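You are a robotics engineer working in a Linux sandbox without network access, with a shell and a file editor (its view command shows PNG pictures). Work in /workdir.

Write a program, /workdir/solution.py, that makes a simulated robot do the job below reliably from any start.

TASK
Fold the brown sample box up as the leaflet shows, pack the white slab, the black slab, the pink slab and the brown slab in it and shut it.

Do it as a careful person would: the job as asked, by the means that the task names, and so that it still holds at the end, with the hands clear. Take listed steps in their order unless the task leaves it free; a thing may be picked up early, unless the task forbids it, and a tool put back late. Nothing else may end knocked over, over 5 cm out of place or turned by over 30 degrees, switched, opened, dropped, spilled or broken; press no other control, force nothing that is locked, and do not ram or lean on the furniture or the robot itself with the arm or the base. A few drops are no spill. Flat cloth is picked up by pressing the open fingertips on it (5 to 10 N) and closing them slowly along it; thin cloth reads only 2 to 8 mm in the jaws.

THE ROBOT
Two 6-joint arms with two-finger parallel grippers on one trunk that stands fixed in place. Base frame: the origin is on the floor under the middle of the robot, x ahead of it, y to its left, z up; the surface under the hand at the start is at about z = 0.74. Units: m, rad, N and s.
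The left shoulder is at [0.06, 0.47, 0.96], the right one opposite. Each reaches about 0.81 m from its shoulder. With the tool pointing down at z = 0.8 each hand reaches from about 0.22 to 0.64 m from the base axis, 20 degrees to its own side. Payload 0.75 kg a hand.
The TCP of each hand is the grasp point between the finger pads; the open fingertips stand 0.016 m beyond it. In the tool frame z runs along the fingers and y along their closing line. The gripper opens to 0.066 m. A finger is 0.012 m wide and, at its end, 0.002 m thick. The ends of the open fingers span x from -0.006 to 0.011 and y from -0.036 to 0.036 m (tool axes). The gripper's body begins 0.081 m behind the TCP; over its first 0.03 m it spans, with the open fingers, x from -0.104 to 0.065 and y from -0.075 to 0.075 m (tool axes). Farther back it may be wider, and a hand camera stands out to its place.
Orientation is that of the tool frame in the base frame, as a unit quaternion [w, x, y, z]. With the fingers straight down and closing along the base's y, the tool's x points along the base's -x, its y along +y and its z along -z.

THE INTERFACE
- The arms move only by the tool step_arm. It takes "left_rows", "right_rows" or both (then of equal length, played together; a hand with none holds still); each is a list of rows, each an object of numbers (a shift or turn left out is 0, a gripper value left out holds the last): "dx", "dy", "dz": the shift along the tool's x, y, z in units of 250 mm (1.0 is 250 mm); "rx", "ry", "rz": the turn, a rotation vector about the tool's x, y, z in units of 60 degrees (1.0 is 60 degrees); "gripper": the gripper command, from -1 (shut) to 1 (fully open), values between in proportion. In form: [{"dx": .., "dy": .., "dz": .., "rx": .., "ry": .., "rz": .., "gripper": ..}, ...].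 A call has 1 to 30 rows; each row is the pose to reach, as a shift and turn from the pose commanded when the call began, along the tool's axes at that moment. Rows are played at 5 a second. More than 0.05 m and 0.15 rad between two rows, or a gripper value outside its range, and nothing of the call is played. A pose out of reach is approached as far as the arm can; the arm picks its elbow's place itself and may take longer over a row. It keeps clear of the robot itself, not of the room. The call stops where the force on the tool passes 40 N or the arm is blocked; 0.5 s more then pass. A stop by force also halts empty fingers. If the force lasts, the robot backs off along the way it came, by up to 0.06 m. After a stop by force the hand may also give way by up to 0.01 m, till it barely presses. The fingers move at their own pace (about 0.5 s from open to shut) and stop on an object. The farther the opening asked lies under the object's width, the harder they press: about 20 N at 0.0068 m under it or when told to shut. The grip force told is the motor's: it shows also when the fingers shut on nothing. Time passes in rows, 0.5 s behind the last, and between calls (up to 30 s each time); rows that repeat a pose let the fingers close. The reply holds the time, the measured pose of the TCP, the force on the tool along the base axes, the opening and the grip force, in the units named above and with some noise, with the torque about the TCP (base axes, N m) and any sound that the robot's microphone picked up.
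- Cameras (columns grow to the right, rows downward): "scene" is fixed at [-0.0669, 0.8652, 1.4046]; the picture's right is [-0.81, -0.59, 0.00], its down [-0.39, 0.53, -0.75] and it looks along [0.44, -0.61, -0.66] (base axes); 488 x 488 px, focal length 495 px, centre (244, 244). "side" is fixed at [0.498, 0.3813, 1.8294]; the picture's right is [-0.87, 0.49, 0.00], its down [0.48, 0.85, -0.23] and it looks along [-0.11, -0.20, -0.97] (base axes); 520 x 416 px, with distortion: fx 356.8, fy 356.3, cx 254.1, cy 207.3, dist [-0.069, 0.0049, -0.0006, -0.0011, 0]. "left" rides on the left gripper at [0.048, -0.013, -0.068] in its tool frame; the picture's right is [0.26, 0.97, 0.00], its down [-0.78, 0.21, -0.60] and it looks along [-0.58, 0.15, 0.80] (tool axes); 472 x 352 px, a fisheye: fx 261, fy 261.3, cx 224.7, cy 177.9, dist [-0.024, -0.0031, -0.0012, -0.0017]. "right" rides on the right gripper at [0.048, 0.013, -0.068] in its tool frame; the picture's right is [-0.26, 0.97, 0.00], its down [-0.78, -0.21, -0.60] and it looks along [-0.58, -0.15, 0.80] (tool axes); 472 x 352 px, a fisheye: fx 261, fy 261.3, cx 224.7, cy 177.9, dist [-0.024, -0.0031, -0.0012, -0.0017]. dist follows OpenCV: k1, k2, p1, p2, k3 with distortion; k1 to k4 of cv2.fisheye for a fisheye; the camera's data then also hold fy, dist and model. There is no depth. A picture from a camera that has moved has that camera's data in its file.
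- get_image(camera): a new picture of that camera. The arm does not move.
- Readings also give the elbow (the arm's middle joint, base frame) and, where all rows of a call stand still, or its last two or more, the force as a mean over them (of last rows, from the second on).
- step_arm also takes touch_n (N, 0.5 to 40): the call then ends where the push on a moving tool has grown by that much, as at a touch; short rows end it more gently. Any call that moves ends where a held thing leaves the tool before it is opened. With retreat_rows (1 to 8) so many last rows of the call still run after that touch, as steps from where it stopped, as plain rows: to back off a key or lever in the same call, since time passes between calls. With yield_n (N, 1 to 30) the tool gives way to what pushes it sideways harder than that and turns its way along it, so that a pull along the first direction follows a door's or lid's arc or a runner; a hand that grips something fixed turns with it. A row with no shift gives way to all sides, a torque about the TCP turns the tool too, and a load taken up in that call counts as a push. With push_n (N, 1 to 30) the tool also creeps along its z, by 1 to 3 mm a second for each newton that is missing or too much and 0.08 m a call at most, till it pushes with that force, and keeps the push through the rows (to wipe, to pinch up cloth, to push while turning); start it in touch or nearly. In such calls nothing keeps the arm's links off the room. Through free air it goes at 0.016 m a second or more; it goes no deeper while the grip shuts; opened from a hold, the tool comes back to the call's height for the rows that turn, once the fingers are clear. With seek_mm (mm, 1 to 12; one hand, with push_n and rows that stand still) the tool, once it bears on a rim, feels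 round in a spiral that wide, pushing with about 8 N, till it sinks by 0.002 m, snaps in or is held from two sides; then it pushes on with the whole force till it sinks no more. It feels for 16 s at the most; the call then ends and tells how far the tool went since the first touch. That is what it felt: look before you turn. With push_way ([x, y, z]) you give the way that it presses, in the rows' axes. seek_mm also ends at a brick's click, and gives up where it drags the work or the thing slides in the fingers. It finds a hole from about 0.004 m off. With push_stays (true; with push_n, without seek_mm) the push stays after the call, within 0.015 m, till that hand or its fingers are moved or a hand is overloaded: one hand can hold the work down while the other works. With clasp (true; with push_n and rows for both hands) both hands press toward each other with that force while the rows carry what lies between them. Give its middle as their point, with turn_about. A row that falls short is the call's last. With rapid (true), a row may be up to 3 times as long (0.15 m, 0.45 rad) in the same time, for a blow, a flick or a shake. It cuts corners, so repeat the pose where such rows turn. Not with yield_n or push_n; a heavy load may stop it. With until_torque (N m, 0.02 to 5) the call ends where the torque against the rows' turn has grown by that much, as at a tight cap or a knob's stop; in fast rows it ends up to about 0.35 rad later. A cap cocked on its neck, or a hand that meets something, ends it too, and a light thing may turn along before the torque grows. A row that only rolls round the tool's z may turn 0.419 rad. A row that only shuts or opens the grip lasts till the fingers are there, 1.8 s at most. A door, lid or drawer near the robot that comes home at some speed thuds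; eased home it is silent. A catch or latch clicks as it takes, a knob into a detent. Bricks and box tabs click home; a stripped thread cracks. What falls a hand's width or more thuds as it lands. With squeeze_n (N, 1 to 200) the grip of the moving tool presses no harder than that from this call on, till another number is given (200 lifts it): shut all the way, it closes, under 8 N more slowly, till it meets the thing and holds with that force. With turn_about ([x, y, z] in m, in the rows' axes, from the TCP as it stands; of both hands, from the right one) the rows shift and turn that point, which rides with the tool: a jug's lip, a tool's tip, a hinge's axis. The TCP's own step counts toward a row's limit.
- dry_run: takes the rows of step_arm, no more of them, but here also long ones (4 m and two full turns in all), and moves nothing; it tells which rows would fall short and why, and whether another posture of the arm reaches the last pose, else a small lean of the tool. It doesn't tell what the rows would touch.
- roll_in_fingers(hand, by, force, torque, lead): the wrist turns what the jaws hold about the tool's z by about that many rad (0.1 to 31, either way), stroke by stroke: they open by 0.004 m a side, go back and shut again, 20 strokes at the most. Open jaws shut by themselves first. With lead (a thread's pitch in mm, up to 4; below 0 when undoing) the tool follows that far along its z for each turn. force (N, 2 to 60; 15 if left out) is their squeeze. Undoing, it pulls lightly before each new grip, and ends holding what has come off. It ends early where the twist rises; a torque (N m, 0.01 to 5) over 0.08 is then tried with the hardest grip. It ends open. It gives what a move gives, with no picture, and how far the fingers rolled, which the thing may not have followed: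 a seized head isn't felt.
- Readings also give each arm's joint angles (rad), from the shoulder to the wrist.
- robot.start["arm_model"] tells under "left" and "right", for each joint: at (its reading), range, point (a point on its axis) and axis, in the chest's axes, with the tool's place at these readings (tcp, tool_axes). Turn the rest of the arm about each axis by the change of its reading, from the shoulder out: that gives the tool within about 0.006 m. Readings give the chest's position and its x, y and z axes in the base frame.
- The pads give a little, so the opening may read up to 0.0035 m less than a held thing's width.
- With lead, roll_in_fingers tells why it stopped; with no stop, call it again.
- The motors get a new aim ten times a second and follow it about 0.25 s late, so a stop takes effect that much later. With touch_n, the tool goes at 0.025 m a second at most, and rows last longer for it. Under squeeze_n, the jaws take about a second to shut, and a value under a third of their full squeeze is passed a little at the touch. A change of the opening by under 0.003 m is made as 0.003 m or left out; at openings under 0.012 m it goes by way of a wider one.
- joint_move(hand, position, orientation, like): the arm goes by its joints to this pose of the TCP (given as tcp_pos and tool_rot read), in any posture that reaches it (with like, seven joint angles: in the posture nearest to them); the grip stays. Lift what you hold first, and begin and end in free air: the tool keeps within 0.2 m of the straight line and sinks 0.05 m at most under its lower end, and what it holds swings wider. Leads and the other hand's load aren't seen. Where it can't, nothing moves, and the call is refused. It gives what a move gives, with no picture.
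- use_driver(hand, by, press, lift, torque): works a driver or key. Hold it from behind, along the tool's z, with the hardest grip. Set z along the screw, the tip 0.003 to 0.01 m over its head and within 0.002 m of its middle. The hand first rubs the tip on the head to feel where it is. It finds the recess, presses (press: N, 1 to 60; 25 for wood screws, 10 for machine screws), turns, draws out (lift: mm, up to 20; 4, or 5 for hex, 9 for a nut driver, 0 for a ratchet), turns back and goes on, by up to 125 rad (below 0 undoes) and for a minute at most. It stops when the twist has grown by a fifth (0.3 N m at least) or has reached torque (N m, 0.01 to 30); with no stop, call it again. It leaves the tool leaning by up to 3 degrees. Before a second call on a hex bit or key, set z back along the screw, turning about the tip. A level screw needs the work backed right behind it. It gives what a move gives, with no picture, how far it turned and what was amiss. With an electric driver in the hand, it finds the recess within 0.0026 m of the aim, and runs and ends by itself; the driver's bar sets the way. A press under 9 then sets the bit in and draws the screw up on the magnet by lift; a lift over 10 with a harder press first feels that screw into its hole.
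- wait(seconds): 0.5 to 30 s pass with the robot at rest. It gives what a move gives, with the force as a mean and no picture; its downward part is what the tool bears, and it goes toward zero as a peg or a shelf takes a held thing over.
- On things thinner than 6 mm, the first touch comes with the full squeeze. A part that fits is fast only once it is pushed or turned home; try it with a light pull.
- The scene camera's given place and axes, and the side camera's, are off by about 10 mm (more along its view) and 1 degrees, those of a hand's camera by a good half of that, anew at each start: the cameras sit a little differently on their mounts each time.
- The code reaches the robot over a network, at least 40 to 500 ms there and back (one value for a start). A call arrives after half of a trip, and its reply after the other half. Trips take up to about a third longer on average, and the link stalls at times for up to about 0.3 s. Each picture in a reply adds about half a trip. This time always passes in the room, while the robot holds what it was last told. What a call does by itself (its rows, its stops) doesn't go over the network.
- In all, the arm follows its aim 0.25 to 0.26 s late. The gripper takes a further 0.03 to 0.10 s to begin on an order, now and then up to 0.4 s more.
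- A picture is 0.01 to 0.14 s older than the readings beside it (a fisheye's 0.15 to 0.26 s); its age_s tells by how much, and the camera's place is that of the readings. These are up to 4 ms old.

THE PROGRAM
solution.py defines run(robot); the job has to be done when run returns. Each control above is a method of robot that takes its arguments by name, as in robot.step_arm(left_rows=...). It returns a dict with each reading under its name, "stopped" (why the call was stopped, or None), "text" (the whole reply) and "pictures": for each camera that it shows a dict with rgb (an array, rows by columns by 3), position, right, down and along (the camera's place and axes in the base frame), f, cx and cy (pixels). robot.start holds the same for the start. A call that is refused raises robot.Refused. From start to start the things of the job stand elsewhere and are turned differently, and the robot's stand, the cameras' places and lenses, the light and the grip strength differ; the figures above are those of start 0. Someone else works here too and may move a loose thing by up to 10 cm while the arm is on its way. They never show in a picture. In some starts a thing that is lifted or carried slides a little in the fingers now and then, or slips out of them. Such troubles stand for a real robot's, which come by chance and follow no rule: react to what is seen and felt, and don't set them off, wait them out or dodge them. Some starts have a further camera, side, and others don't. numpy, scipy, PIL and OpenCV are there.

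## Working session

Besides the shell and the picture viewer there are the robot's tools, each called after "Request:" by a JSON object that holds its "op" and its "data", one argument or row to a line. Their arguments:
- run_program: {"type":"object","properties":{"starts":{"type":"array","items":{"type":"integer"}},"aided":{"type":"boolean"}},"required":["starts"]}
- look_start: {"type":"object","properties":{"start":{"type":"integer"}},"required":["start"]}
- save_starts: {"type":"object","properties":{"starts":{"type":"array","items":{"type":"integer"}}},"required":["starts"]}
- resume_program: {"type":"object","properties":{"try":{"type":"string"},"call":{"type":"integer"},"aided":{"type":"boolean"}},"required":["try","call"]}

Start 0 reads:
clock: 0.0
left_tcp_pos: [0.3161, 0.1602, 1.0699]
left_tool_rot: [-0.004, 0.001, 1.0, 0.005]
left_wrist_force: [0.3, 0.0, 0.6]
left_torque: [0.04, -0.01, -0.05]
left_finger_gap: 0.066
left_grasp_force: 0.0
left_joint angles: [0.88, 0.157, 0.0, 1.339, 0.0, 1.66, 0.878]
left_elbow: [0.1268, 0.389, 1.247]
right_tcp_pos: [0.316, -0.1608, 1.0463]
right_tool_rot: [-0.004, -0.001, 1.0, -0.003]
right_wrist_force: [-1.0, -0.5, 0.3]
right_torque: [-0.03, 0.0, 0.02]
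right_finger_gap: 0.066
right_grasp_force: 0.1
right_joint angles: [0.88, 0.15, 0.0, 1.426, 0.002, 1.576, 0.876]
right_elbow: [0.126, -0.3901, 1.2479]
chest position: [-0.0, 0.0001, 0.9601]
chest axes: [[1.0, 0.0, 0.0], [0.0, 1.0, 0.0], [0.0, 0.0, 1.0]]
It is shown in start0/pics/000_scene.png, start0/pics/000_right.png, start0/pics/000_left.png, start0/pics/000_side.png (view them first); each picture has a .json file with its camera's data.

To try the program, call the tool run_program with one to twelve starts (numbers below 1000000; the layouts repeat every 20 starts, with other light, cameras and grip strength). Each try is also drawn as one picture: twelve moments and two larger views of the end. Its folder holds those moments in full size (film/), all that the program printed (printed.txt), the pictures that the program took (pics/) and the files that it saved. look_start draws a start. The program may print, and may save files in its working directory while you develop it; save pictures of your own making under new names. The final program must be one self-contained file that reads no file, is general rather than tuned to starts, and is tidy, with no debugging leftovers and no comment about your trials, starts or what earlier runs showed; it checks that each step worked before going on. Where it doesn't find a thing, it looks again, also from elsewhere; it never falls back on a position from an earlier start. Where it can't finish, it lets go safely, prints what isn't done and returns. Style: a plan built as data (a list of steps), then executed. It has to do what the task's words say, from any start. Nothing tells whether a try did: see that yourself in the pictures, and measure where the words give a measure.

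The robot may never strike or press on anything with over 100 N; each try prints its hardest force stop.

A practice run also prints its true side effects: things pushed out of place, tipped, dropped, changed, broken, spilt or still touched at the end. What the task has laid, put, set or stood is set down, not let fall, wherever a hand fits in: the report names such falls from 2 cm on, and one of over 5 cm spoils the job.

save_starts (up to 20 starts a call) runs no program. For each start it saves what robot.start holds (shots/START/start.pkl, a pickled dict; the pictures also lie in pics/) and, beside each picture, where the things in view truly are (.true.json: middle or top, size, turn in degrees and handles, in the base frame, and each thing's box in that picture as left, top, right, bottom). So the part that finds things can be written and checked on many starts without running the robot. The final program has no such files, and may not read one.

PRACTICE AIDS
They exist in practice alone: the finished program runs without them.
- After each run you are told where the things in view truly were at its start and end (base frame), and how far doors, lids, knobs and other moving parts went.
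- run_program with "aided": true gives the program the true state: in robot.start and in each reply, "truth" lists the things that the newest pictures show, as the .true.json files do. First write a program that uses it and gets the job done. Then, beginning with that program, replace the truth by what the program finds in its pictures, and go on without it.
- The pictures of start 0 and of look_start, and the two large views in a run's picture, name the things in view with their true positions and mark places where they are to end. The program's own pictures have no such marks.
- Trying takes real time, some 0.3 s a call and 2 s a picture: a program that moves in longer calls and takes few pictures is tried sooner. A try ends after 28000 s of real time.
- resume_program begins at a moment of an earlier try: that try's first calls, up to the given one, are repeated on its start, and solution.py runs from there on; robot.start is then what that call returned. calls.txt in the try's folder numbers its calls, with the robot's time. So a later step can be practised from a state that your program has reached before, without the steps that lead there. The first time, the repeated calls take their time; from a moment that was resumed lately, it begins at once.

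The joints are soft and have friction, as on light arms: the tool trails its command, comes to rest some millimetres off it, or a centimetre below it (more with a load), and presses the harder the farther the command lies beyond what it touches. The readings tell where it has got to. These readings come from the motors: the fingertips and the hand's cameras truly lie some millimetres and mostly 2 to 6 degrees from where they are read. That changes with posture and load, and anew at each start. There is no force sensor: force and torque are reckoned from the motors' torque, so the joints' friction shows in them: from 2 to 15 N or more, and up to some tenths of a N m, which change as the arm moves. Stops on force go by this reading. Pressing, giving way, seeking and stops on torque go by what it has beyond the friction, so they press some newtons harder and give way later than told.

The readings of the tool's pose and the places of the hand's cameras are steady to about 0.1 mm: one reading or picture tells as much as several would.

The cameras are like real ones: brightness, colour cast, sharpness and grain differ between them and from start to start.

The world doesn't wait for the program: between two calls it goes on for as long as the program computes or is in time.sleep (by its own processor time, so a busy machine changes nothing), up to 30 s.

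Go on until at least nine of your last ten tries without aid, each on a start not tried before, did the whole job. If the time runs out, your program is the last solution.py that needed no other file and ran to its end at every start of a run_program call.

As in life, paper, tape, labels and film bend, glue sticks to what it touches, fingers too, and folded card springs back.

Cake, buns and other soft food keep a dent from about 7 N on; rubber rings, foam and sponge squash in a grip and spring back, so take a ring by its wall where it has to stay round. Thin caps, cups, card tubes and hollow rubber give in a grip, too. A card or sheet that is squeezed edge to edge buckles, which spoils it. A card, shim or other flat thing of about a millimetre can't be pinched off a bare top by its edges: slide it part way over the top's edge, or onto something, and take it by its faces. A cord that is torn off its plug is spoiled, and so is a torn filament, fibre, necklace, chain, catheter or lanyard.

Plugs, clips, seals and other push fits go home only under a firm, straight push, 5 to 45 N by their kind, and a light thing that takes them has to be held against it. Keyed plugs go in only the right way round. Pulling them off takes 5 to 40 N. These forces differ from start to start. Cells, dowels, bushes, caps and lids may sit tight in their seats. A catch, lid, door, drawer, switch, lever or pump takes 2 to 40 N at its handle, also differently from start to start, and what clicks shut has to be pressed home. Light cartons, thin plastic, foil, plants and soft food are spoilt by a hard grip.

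```bash
cd /workdir; ls -laR . | head -60; nproc; free -g; python3 -c "import cv2, numpy, scipy; print(cv2.__version__, numpy.__version__, scipy.__version__)"
```

```text
.:
total 16
drwxr-xr-x  4 agent agent 4096 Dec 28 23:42 .
drwxr-xr-x 22 root  root  4096 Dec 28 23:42 ..
drwxr-xr-x  2 agent agent 4096 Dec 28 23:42 pics
drwxr-xr-x  3 agent agent 4096 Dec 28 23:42 start0

./pics:
total 8
drwxr-xr-x 2 agent agent 4096 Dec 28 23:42 .
drwxr-xr-x 4 agent agent 4096 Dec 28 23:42 ..

./start0:
total 12
drwxr-xr-x 3 agent agent 4096 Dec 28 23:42 .
drwxr-xr-x 4 agent agent 4096 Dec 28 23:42 ..
drwxr-xr-x 2 agent agent 4096 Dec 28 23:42 pics

./start0/pics:
total 1220
drwxr-xr-x 2 agent agent   4096 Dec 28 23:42 .
drwxr-xr-x 3 agent agent   4096 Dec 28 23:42 ..
-rw-r--r-- 1 agent agent    275 Jan  1  1970 000_left.json
-rw-r--r-- 1 agent agent 261736 Jan  1  1970 000_left.png
-rw-r--r-- 1 agent agent    278 Jan  1  1970 000_right.json
-rw-r--r-- 1 agent agent 246037 Jan  1  1970 000_right.png
-rw-r--r-- 1 agent agent    200 Jan  1  1970 000_scene.json
-rw-r--r-- 1 agent agent 387708 Jan  1  1970 000_scene.png
-rw-r--r-- 1 agent agent    276 Jan  1  1970 000_side.json
-rw-r--r-- 1 agent agent 320826 Jan  1  1970 000_side.png
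2
               total        used        free      shared  buff/cache   available
Mem:               3           0           3           0           0           3
Swap:              0           0           0
4.12.0 2.3.5 1.16.1
```

View /workdir/start0/pics/000_scene.png

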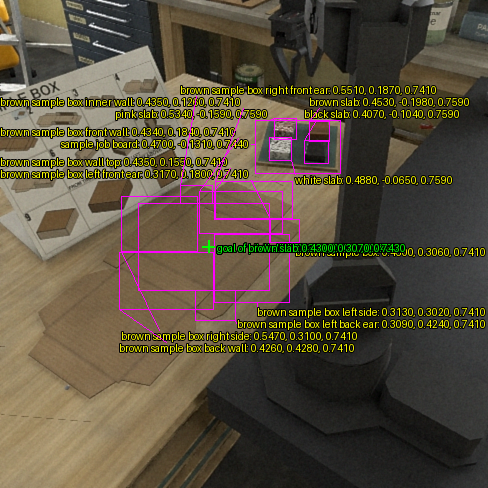

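View /workdir/start0/pics/000_right.png

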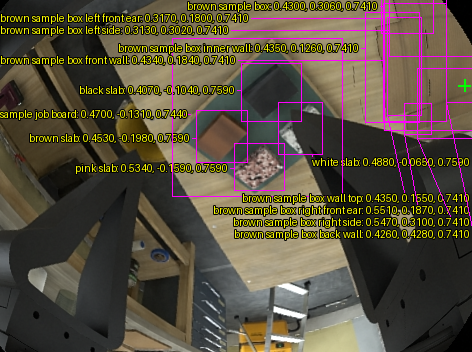

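View /workdir/start0/pics/000_left.png

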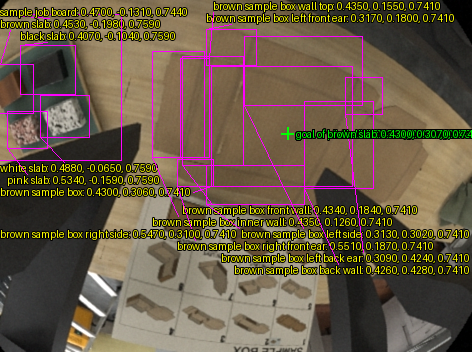

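View /workdir/start0/pics/000_side.png

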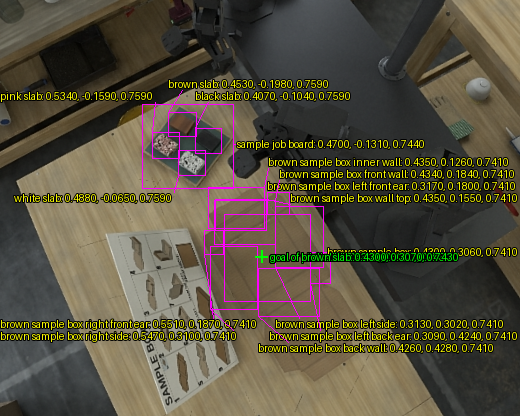

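Request:
{"op": "save_starts", "data": {
  "starts": [0,1,2,3,4,5,6,7,8,9,10,11,12,13,14,15,16,17,18,19]
}}

```text
shots/0: start.pkl, pics/000_scene.true.json, pics/000_right.true.json, pics/000_left.true.json, pics/000_side.true.json
shots/1: start.pkl, pics/000_scene.true.json, pics/000_right.true.json, pics/000_left.true.json, pics/000_side.true.json
shots/2: start.pkl, pics/000_scene.true.json, pics/000_right.true.json, pics/000_left.true.json, pics/000_side.true.json
shots/3: start.pkl, pics/000_scene.true.json, pics/000_right.true.json, pics/000_left.true.json, pics/000_side.true.json
shots/4: start.pkl, pics/000_scene.true.json, pics/000_right.true.json, pics/000_left.true.json, pics/000_side.true.json
shots/5: start.pkl, pics/000_scene.true.json, pics/000_right.true.json, pics/000_left.true.json, pics/000_side.true.json
shots/6: start.pkl, pics/000_scene.true.json, pics/000_right.true.json, pics/000_left.true.json, pics/000_side.true.json
shots/7: start.pkl, pics/000_scene.true.json, pics/000_right.true.json, pics/000_left.true.json, pics/000_side.true.json
shots/8: start.pkl, pics/000_scene.true.json, pics/000_right.true.json, pics/000_left.true.json, pics/000_side.true.json
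shots/9: start.pkl, pics/000_scene.true.json, pics/000_right.true.json, pics/000_left.true.json, pics/000_side.true.json
shots/10: start.pkl, pics/000_scene.true.json, pics/000_right.true.json, pics/000_left.true.json, pics/000_side.true.json
shots/11: start.pkl, pics/000_scene.true.json, pics/000_right.true.json, pics/000_left.true.json, pics/000_side.true.json
shots/12: start.pkl, pics/000_scene.true.json, pics/000_right.true.json, pics/000_left.true.json, pics/000_side.true.json
shots/13: start.pkl, pics/000_scene.true.json, pics/000_right.true.json, pics/000_left.true.json, pics/000_side.true.json
shots/14: start.pkl, pics/000_scene.true.json, pics/000_right.true.json, pics/000_left.true.json, pics/000_side.true.json
shots/15: start.pkl, pics/000_scene.true.json, pics/000_right.true.json, pics/000_left.true.json, pics/000_side.true.json
shots/16: start.pkl, pics/000_scene.true.json, pics/000_right.true.json, pics/000_left.true.json, pics/000_side.true.json
shots/17: start.pkl, pics/000_scene.true.json, pics/000_right.true.json, pics/000_left.true.json, pics/000_side.true.json
shots/18: start.pkl, pics/000_scene.true.json, pics/000_right.true.json, pics/000_left.true.json, pics/000_side.true.json
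shots/19: start.pkl, pics/000_scene.true.json, pics/000_right.true.json, pics/000_left.true.json, pics/000_side.true.json
```

```bash
cd /workdir; cat start0/pics/*.json; ls -R | head -80
```

```text
{"position": [0.2694, 0.1474, 1.1378], "right": [-0.2549, 0.9669, 0.0119], "down": [0.781, 0.1985, 0.5922], "along": [0.5702, 0.1602, -0.8057], "f": 261.0, "cx": 224.7, "cy": 177.9, "fy": 261.3, "dist": [-0.024, -0.0031, -0.0012, -0.0017], "model": "fisheye", "age_s": 0.186}{"position": [0.2684, -0.1473, 1.1144], "right": [0.2543, 0.9671, -0.0092], "down": [0.7805, -0.1996, 0.5923], "along": [0.571, -0.1578, -0.8056], "f": 261.0, "cx": 224.7, "cy": 177.9, "fy": 261.3, "dist": [-0.024, -0.0031, -0.0012, -0.0017], "model": "fisheye", "age_s": 0.192}{"position": [-0.0669, 0.8652, 1.4046], "right": [-0.8079, -0.5893, 0.0], "down": [-0.3896, 0.5341, -0.7503], "along": [0.4422, -0.6062, -0.6611], "f": 495.0, "cx": 244.0, "cy": 244.0, "age_s": 0.045}{"position": [0.498, 0.3813, 1.8294], "right": [-0.8715, 0.4903, 0.0], "down": [0.4777, 0.8491, -0.2255], "along": [-0.1105, -0.1965, -0.9743], "f": 356.8, "cx": 254.1, "cy": 207.3, "fy": 356.3, "dist": [-0.069, 0.0049, -0.0006, -0.0011, 0], "model": "radial", "age_s": 0.042}.:
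pics
shots
start0

./pics:

./shots:
0
1
10
11
12
13
14
15
16
17
18
19
2
3
4
5
6
7
8
9

./shots/0:
pics
start.pkl

./shots/0/pics:
000_left.json
000_left.png
000_left.true.json
000_right.json
000_right.png
000_right.true.json
000_scene.json
000_scene.png
000_scene.true.json
000_side.json
000_side.png
000_side.true.json

./shots/1:
pics
start.pkl

./shots/1/pics:
000_left.json
000_left.png
000_left.true.json
000_right.json
000_right.png
000_right.true.json
000_scene.json
000_scene.png
000_scene.true.json
000_side.json
000_side.png
000_side.true.json

./shots/10:
pics
start.pkl

./shots/10/pics:
000_left.json
000_left.png
000_left.true.json
000_right.json
000_right.png
000_right.true.json
000_scene.json
000_scene.png
000_scene.true.json
000_side.json
```

```bash
cd /workdir; python3 -c "
import json,pickle
d=json.load(open('shots/0/pics/000_side.true.json'))
print(type(d))
for t in (d if isinstance(d,list) else d.items()): print(t)
s=pickle.load(open('shots/0/start.pkl','rb'))
for k,v in s.items():
    if k=='pictures':
        for c,p in v.items(): print(c,{a:(b if a!='rgb' else b.shape) for a,b in p.items()})
    else: print(k,v)
"
python3 -c "
import cv2
for c in ['scene','side','left','right']:
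    im=cv2.imread(f'/workdir/shots/0/pics/000_{c}.png')
    cv2.imwrite(f'/workdir/pics/s0_{c}.png',cv2.resize(im,None,fx=2.5,fy=2.5,interpolation=cv2.INTER_CUBIC))
"
```

```text
<class 'dict'>
('time_s', 0.0)
('things', [{'name': 'brown sample box', 'centre': [0.43, 0.306, 0.741], 'size': [0.183, 0.193, 0.003], 'yaw': 2.0, 'tilt': 0, 'foot_top_z': [0.74, 0.743], 'box': [224, 214, 310, 301]}, {'name': 'white slab', 'centre': [0.488, -0.065, 0.759], 'size': [0.05, 0.07, 0.02], 'yaw': -152.0, 'tilt': 0, 'foot_top_z': [0.749, 0.769], 'box': [178, 150, 205, 175]}, {'name': 'brown sample box inside', 'top': [0.43, 0.307, 0.743], 'size': [0.156, 0.156], 'yaw': 2.0}, {'name': 'black slab', 'centre': [0.407, -0.104, 0.759], 'size': [0.05, 0.07, 0.02], 'yaw': -157.0, 'tilt': 0, 'foot_top_z': [0.749, 0.769], 'box': [195, 128, 221, 153]}, {'name': 'pink slab', 'centre': [0.534, -0.159, 0.759], 'size': [0.05, 0.07, 0.02], 'yaw': -155.0, 'tilt': 0, 'foot_top_z': [0.749, 0.769], 'box': [152, 132, 179, 158]}, {'name': 'brown slab', 'centre': [0.453, -0.198, 0.759], 'size': [0.05, 0.07, 0.02], 'yaw': -150.0, 'tilt': 0, 'foot_top_z': [0.749, 0.769], 'box': [168, 112, 196, 136]}, {'name': 'brown sample box left front ear', 'centre': [0.317, 0.18, 0.741], 'handles': [[0.328, 0.157, 0.741]], 'moves': 'turns', 'axis': [-1.0, -0.03, 0.0], 'pivot': [0.315, 0.209, 0.741], 'now': -0.0, 'shut_open': [90.0, 0.0], 'box': [267, 192, 289, 214]}, {'name': 'sample job board', 'centre': [0.47, -0.131, 0.744], 'size': [0.2, 0.22, 0.009], 'yaw': -154.0, 'tilt': 0, 'foot_top_z': [0.74, 0.749], 'box': [142, 104, 233, 188]}, {'name': 'brown sample box wall top', 'centre': [0.435, 0.155, 0.741], 'moves': 'turns', 'axis': [-1.0, -0.03, 0.0], 'pivot': [0.434, 0.158, 0.741], 'now': -0.0, 'shut_open': [90.0, 0.0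], 'box': [215, 199, 266, 230]}, {'name': 'brown sample box front wall', 'centre': [0.434, 0.184, 0.741], 'moves': 'turns', 'axis': [-1.0, -0.03, 0.0], 'pivot': [0.433, 0.209, 0.741], 'now': -0.0, 'shut_open': [90.0, 0.0], 'box': [214, 200, 275, 244]}, {'name': 'brown sample box inner wall', 'centre': [0.435, 0.126, 0.741], 'handles': [[0.436, 0.109, 0.741]], 'moves': 'turns', 'axis': [-1.0, -0.03, 0.0], 'pivot': [0.435, 0.151, 0.741], 'now': 0.0, 'shut_open': [90.0, 0.0], 'box': [208, 187, 264, 228]}, {'name': 'brown sample box left side', 'centre': [0.313, 0.302, 0.741], 'moves': 'turns', 'axis': [-0.03, 1.0, 0.0], 'pivot': [0.338, 0.303, 0.741], 'now': 0.0, 'shut_open': [90.0, 0.0], 'box': [275, 206, 323, 267]}, {'name': 'brown sample box right front ear', 'centre': [0.551, 0.187, 0.741], 'handles': [[0.547, 0.164, 0.741]], 'moves': 'turns', 'axis': [-1.0, -0.03, 0.0], 'pivot': [0.55, 0.216, 0.741], 'now': -0.0, 'shut_open': [90.0, 0.0], 'box': [204, 230, 223, 254]}, {'name': 'brown sample box left back ear', 'centre': [0.309, 0.424, 0.741], 'handles': [[0.318, 0.446, 0.741]], 'moves': 'turns', 'axis': [1.0, 0.03, 0.0], 'pivot': [0.309, 0.395, 0.741], 'now': 0.0, 'shut_open': [90.0, 0.0], 'box': [310, 258, 330, 283]}, {'name': 'brown sample box right side', 'centre': [0.547, 0.31, 0.741], 'moves': 'turns', 'axis': [0.03, -1.0, 0.0], 'pivot': [0.521, 0.309, 0.741], 'now': 0.0, 'shut_open': [90.0, 0.0], 'box': [210, 246, 257, 309]}, {'name': 'brown sample box back wall', 'centre': [0.426, 0.428, 0.741], 'moves': 'turns', 'axis': [1.0, 0.03, 0.0], 'pivot': [0.426, 0.402, 0.741], 'now': -0.0, 'shut_open': [90.0, 0.0], 'box': [258, 268, 319, 316]}])
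stopped None
text clock: 0.0
left_tcp_pos: [0.3161, 0.1602, 1.0699]
left_tool_rot: [-0.004, 0.001, 1.0, 0.005]
left_wrist_force: [0.3, 0.0, 0.6]
left_torque: [0.04, -0.01, -0.05]
left_finger_gap: 0.066
left_grasp_force: 0.0
left_joint angles: [0.88, 0.157, 0.0, 1.339, 0.0, 1.66, 0.878]
left_elbow: [0.1268, 0.389, 1.247]
right_tcp_pos: [0.316, -0.1608, 1.0463]
right_tool_rot: [-0.004, -0.001, 1.0, -0.003]
right_wrist_force: [-1.0, -0.5, 0.3]
right_torque: [-0.03, 0.0, 0.02]
right_finger_gap: 0.066
right_grasp_force: 0.1
right_joint angles: [0.88, 0.15, 0.0, 1.426, 0.002, 1.576, 0.876]
right_elbow: [0.126, -0.3901, 1.2479]
chest position: [-0.0, 0.0001, 0.9601]
chest axes: [[1.0, 0.0, 0.0], [0.0, 1.0, 0.0], [0.0, 0.0, 1.0]]
clock 0.0
left_tcp_pos [0.3161, 0.1602, 1.0699]
left_tool_rot [-0.004, 0.001, 1.0, 0.005]
left_wrist_force [0.3, 0.0, 0.6]
left_torque [0.04, -0.01, -0.05]
left_finger_gap 0.066
left_grasp_force 0.0
left_joint angles [0.88, 0.157, 0.0, 1.339, 0.0, 1.66, 0.878]
left_elbow [0.1268, 0.389, 1.247]
right_tcp_pos [0.316, -0.1608, 1.0463]
right_tool_rot [-0.004, -0.001, 1.0, -0.003]
right_wrist_force [-1.0, -0.5, 0.3]
right_torque [-0.03, 0.0, 0.02]
right_finger_gap 0.066
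right_grasp_force 0.1
right_joint angles [0.88, 0.15, 0.0, 1.426, 0.002, 1.576, 0.876]
right_elbow [0.126, -0.3901, 1.2479]
chest position [-0.0, 0.0001, 0.9601]
chest axes [[1.0, 0.0, 0.0], [0.0, 1.0, 0.0], [0.0, 0.0, 1.0]]
scene {'position': array([-0.0669,  0.8652,  1.4046]), 'right': array([-0.8079, -0.5893,  0.    ]), 'down': array([-0.3896,  0.5341, -0.7503]), 'along': array([ 0.4422, -0.6062, -0.6611]), 'f': 495.0, 'cx': 244.0, 'cy': 244.0, 'age_s': 0.045, 'rgb': (488, 488, 3)}
right {'position': array([ 0.2684, -0.1473,  1.1144]), 'right': array([ 0.2543,  0.9671, -0.0092]), 'down': array([ 0.7805, -0.1996,  0.5923]), 'along': array([ 0.571 , -0.1578, -0.8056]), 'f': 261.0, 'cx': 224.7, 'cy': 177.9, 'fy': 261.3, 'dist': array([-0.024 , -0.0031, -0.0012, -0.0017]), 'model': 'fisheye', 'age_s': 0.192, 'rgb': (352, 472, 3)}
left {'position': array([0.2694, 0.1474, 1.1378]), 'right': array([-0.2549,  0.9669,  0.0119]), 'down': array([0.781 , 0.1985, 0.5922]), 'along': array([ 0.5702,  0.1602, -0.8057]), 'f': 261.0, 'cx': 224.7, 'cy': 177.9, 'fy': 261.3, 'dist': array([-0.024 , -0.0031, -0.0012, -0.0017]), 'model': 'fisheye', 'age_s': 0.186, 'rgb': (352, 472, 3)}
side {'position': array([0.498 , 0.3813, 1.8294]), 'right': array([-0.8715,  0.4903,  0.    ]), 'down': array([ 0.4777,  0.8491, -0.2255]), 'along': array([-0.1105, -0.1965, -0.9743]), 'f': 356.8, 'cx': 254.1, 'cy': 207.3, 'fy': 356.3, 'dist': array([-0.069 ,  0.0049, -0.0006, -0.0011,  0.    ]), 'model': 'radial', 'age_s': 0.042, 'rgb': (416, 520, 3)}
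arm_model {'left': {'at': [0.88034, 0.15621, 0.0, 1.33954, 0.00017, 1.65981, 0.87825], 'range': [[-3.05433, 3.05433], [-1.81514, 1.22173], [0.0, 0.0], [0.03491, 3.10669], [-3.05433, 3.05433], [-1.8326, 2.19911], [-3.05433, 3.05433]], 'point': [[0.06, 0.47, -0.0481], [0.06, 0.47, 0.0], [0.06, 0.47, 0.0], [0.1272, 0.3887, 0.2871], [0.2542, 0.2349, 0.3021], [0.3177, 0.158, 0.3096], [0.3168, 0.1592, 0.2048]], 'axis': [[0.0, 0.0, -1.0], [0.7709, 0.6369, 0.0], [0.0, 0.0, 0.0], [0.7709, 0.6369, 0.0], [-0.6351, 0.7687, -0.075], [0.7709, 0.6369, -0.0001], [0.009, -0.0107, 0.9999]], 'slides': [False, False, False, False, False, False, False], 'tcp': [0.316, 0.1602, 0.1099], 'tool_axes': [[-1.0, 0.0012, 0.0082], [0.0012, 0.9999, 0.0107], [-0.0082, 0.0107, -0.9999]]}, 'right': {'at': [0.87877, 0.14957, 0.0, 1.42663, 0.00175, 1.57586, 0.87668], 'range': [[-3.05433, 3.05433], [-1.81514, 1.22173], [0.0, 0.0], [0.03491, 3.10669], [-3.05433, 3.05433], [-1.8326, 2.19911], [-3.05433, 3.05433]], 'point': [[0.06, -0.47, -0.048], [0.06, -0.47, 0.0], [0.06, -0.47, 0.0], [0.1261, -0.3902, 0.2878], [0.2537, -0.2362, 0.2867], [0.3175, -0.1592, 0.2861], [0.3167, -0.16, 0.1814]], 'axis': [[0.0, 0.0, 1.0], [-0.77, 0.6381, 0.0], [0.0, 0.0, 0.0], [-0.77, 0.6381, 0.0], [0.6381, 0.77, -0.0054], [-0.77, 0.6381, 0.0018], [-0.0081, -0.0069, -0.9999]], 'slides': [False, False, False, False, False, False, False], 'tcp': [0.316, -0.1606, 0.0864], 'tool_axes': [[-1.0, -0.0013, 0.0073], [-0.0014, 1.0, -0.0069], [-0.0073, -0.0069, -1.0]]}}
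```

View /workdir/pics/s0_scene.png

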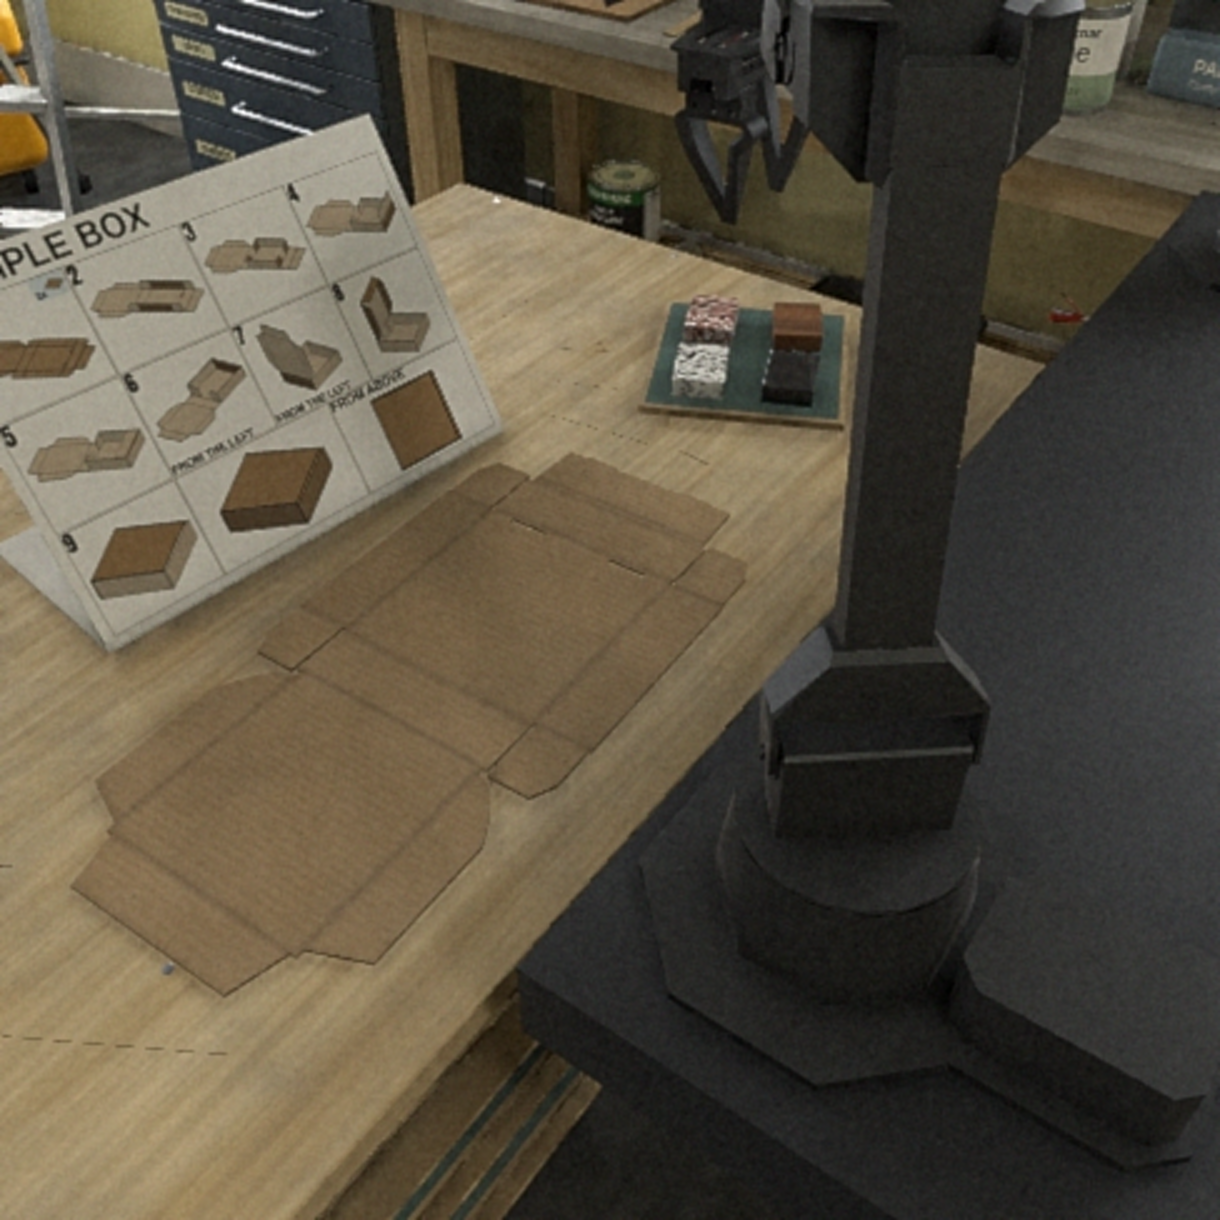

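View /workdir/pics/s0_left.png

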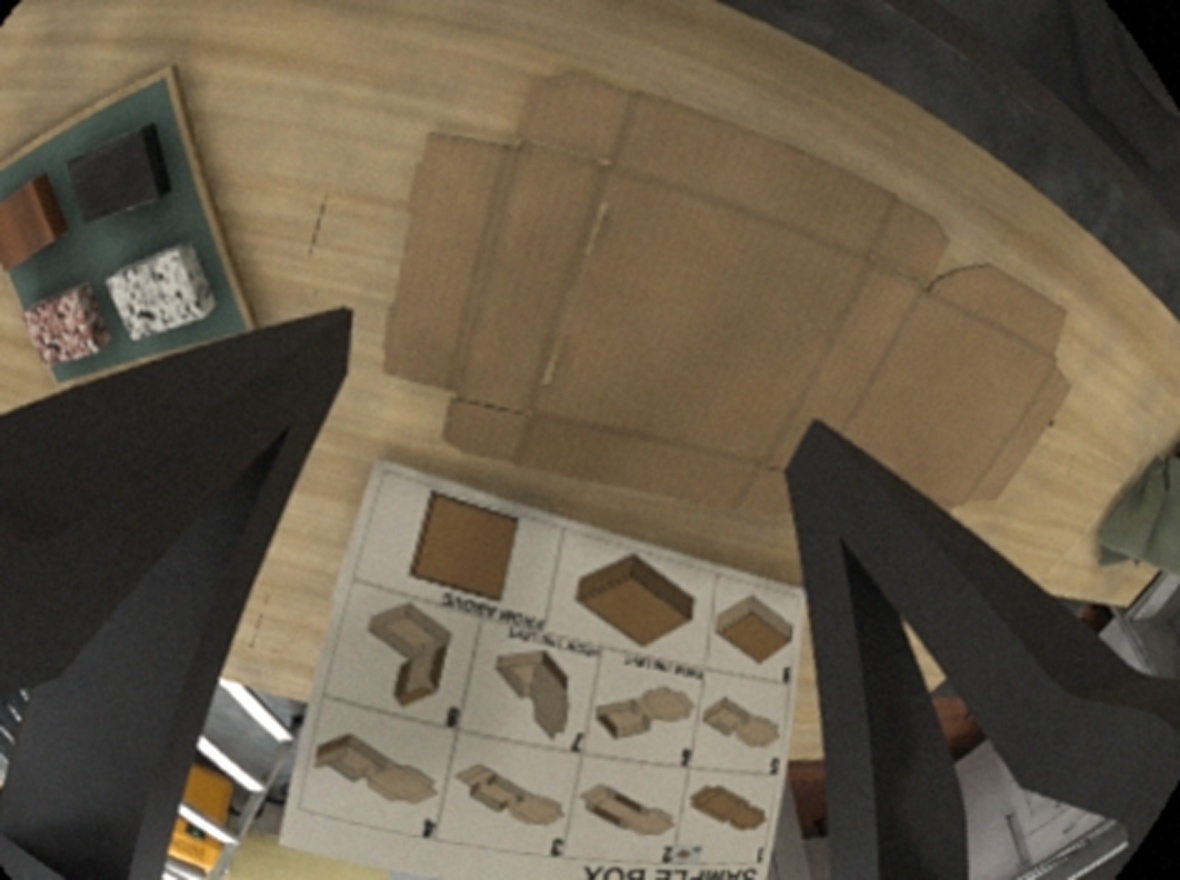

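View /workdir/pics/s0_side.png

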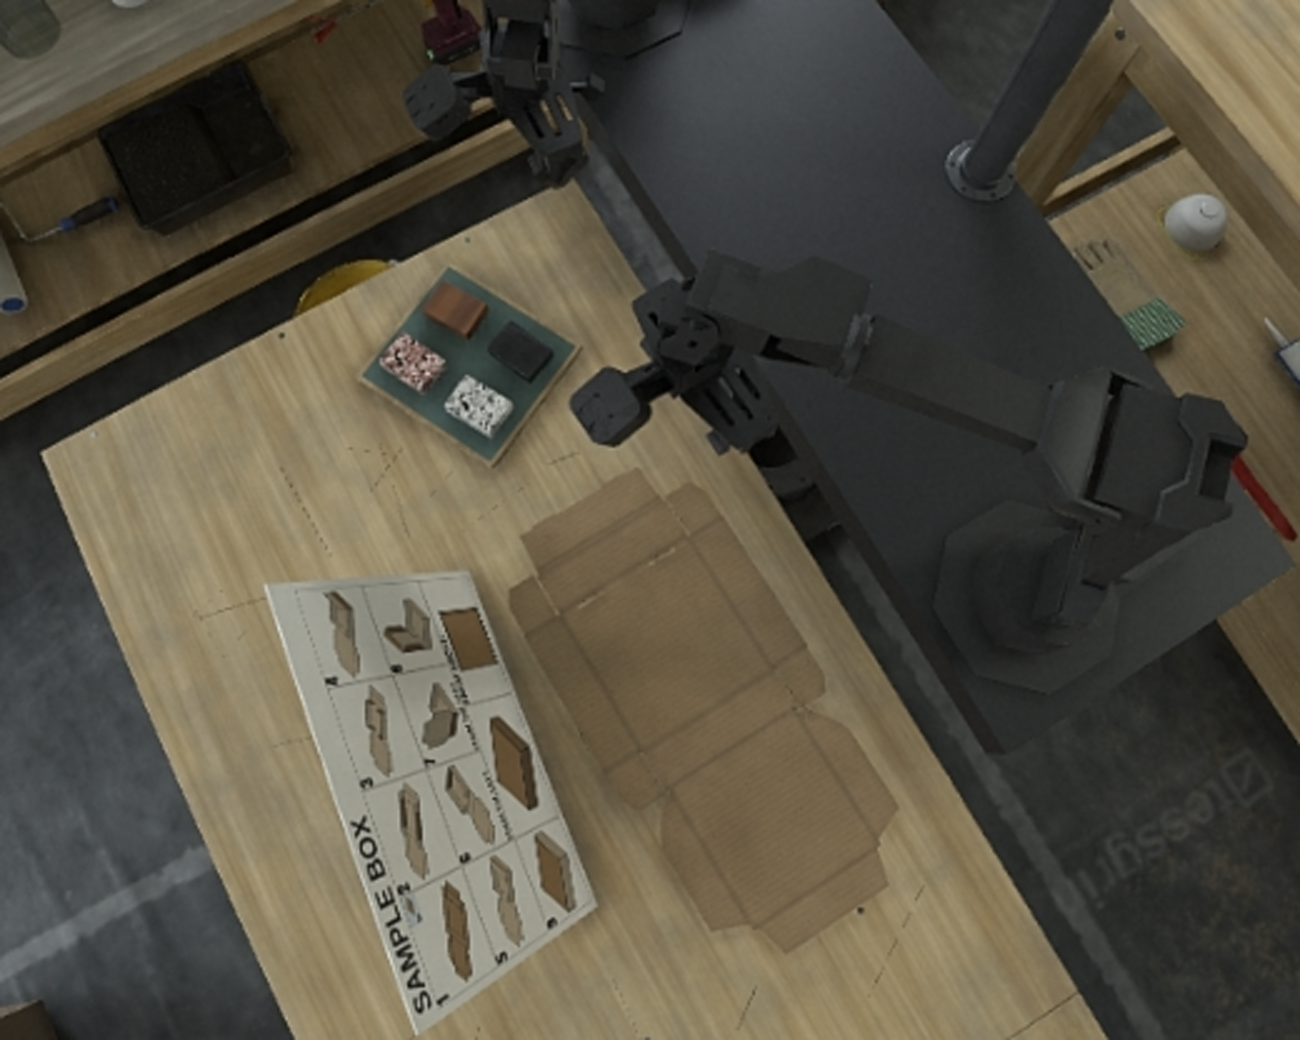

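```bash
cd /workdir; python3 -c "
import json,pickle,glob,os
for s in range(20):
    T={}
    for f in glob.glob(f'shots/{s}/pics/*.true.json'):
        for t in json.load(open(f))['things']: T[t['name']]=t
    st=pickle.load(open(f'shots/{s}/start.pkl','rb'))
    b=T['brown sample box']; bd=T.get('sample job board')
    print(s,'box',b['centre'],b['size'],b['yaw'],'board',bd['centre'],bd['yaw'],[c for c in ('scene','side','left','right') if c in st], st['chest position'],st['left_tcp_pos'])
    print('    ',[(n[:3],T[n+' slab']['centre'][:2],T[n+' slab']['yaw'],T[n+' slab']['size']) for n in ('white','black','pink','brown')])
    if s<2: print(list(T))
"
python3 -c "
import cv2,numpy as np
for c,n in (('side',5),('scene',5)):
    ims=[]
    for s in range(20):
        im=cv2.imread(f'/workdir/shots/{s}/pics/000_{c}.png')
        im=cv2.resize(im,(390,312) if c=='side' else (366,366),interpolation=cv2.INTER_AREA)
        cv2.putText(im,str(s),(5,25),0,0.9,(0,255,255),2)
        ims.append(im)
    cv2.imwrite(f'/workdir/pics/all_{c}.png',np.vstack([np.hstack(ims[i:i+n]) for i in range(0,20,n)]))
"
```

```text
0 box [0.43, 0.306, 0.741] [0.183, 0.193, 0.003] 2.0 board [0.47, -0.131, 0.744] -154.0 [] [-0.0, 0.0001, 0.9601] [0.3161, 0.1602, 1.0699]
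     [('whi', [0.488, -0.065], -152.0, [0.05, 0.07, 0.02]), ('bla', [0.407, -0.104], -157.0, [0.05, 0.07, 0.02]), ('pin', [0.534, -0.159], -155.0, [0.05, 0.07, 0.02]), ('bro', [0.453, -0.198], -150.0, [0.05, 0.07, 0.02])]
['brown sample box', 'white slab', 'brown sample box inside', 'black slab', 'pink slab', 'brown slab', 'brown sample box left front ear', 'sample job board', 'brown sample box wall top', 'brown sample box front wall', 'brown sample box inner wall', 'brown sample box left side', 'brown sample box right front ear', 'brown sample box left back ear', 'brown sample box right side', 'brown sample box back wall']
1 box [0.377, 0.18, 0.741] [0.183, 0.193, 0.003] 2.0 board [0.392, -0.145, 0.744] -1.0 [] [0.0001, -0.0, 0.9601] [0.3306, 0.1261, 1.012]
     [('whi', [0.346, -0.196], 1.0, [0.05, 0.07, 0.02]), ('bla', [0.436, -0.198], -4.0, [0.05, 0.07, 0.02]), ('pin', [0.348, -0.091], -2.0, [0.05, 0.07, 0.02]), ('bro', [0.438, -0.093], 3.0, [0.05, 0.07, 0.02])]
['brown sample box', 'white slab', 'brown sample box inside', 'black slab', 'pink slab', 'brown slab', 'brown sample box left side', 'brown sample box front wall', 'sample job board', 'brown sample box left front ear', 'brown sample box wall top', 'brown sample box inner wall', 'brown sample box right side', 'brown sample box right front ear', 'brown sample box back wall', 'brown sample box left back ear']
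2 box [0.391, 0.263, 0.741] [0.183, 0.193, 0.003] -1.0 board [0.5, -0.111, 0.744] -135.0 [] [-0.0002, -0.0001, 0.9601] [0.3164, 0.1597, 1.0763]
     [('whi', [0.495, -0.043], -133.0, [0.05, 0.07, 0.02]), ('bla', [0.431, -0.106], -138.0, [0.05, 0.07, 0.02]), ('pin', [0.569, -0.117], -136.0, [0.05, 0.07, 0.02]), ('bro', [0.506, -0.18], -131.0, [0.05, 0.07, 0.02])]Traceback (most recent call last):
  File "<string>", line 9, in <module>
    print(s,'box',b['centre'],b['size'],b['yaw'],'board',bd['centre'],bd['yaw'],[c for c in ('scene','side','left','right') if c in st], st['chest position'],st['left_tcp_pos'])
                                                         ~~^^^^^^^^^^
TypeError: 'NoneType' object is not subscriptable
```

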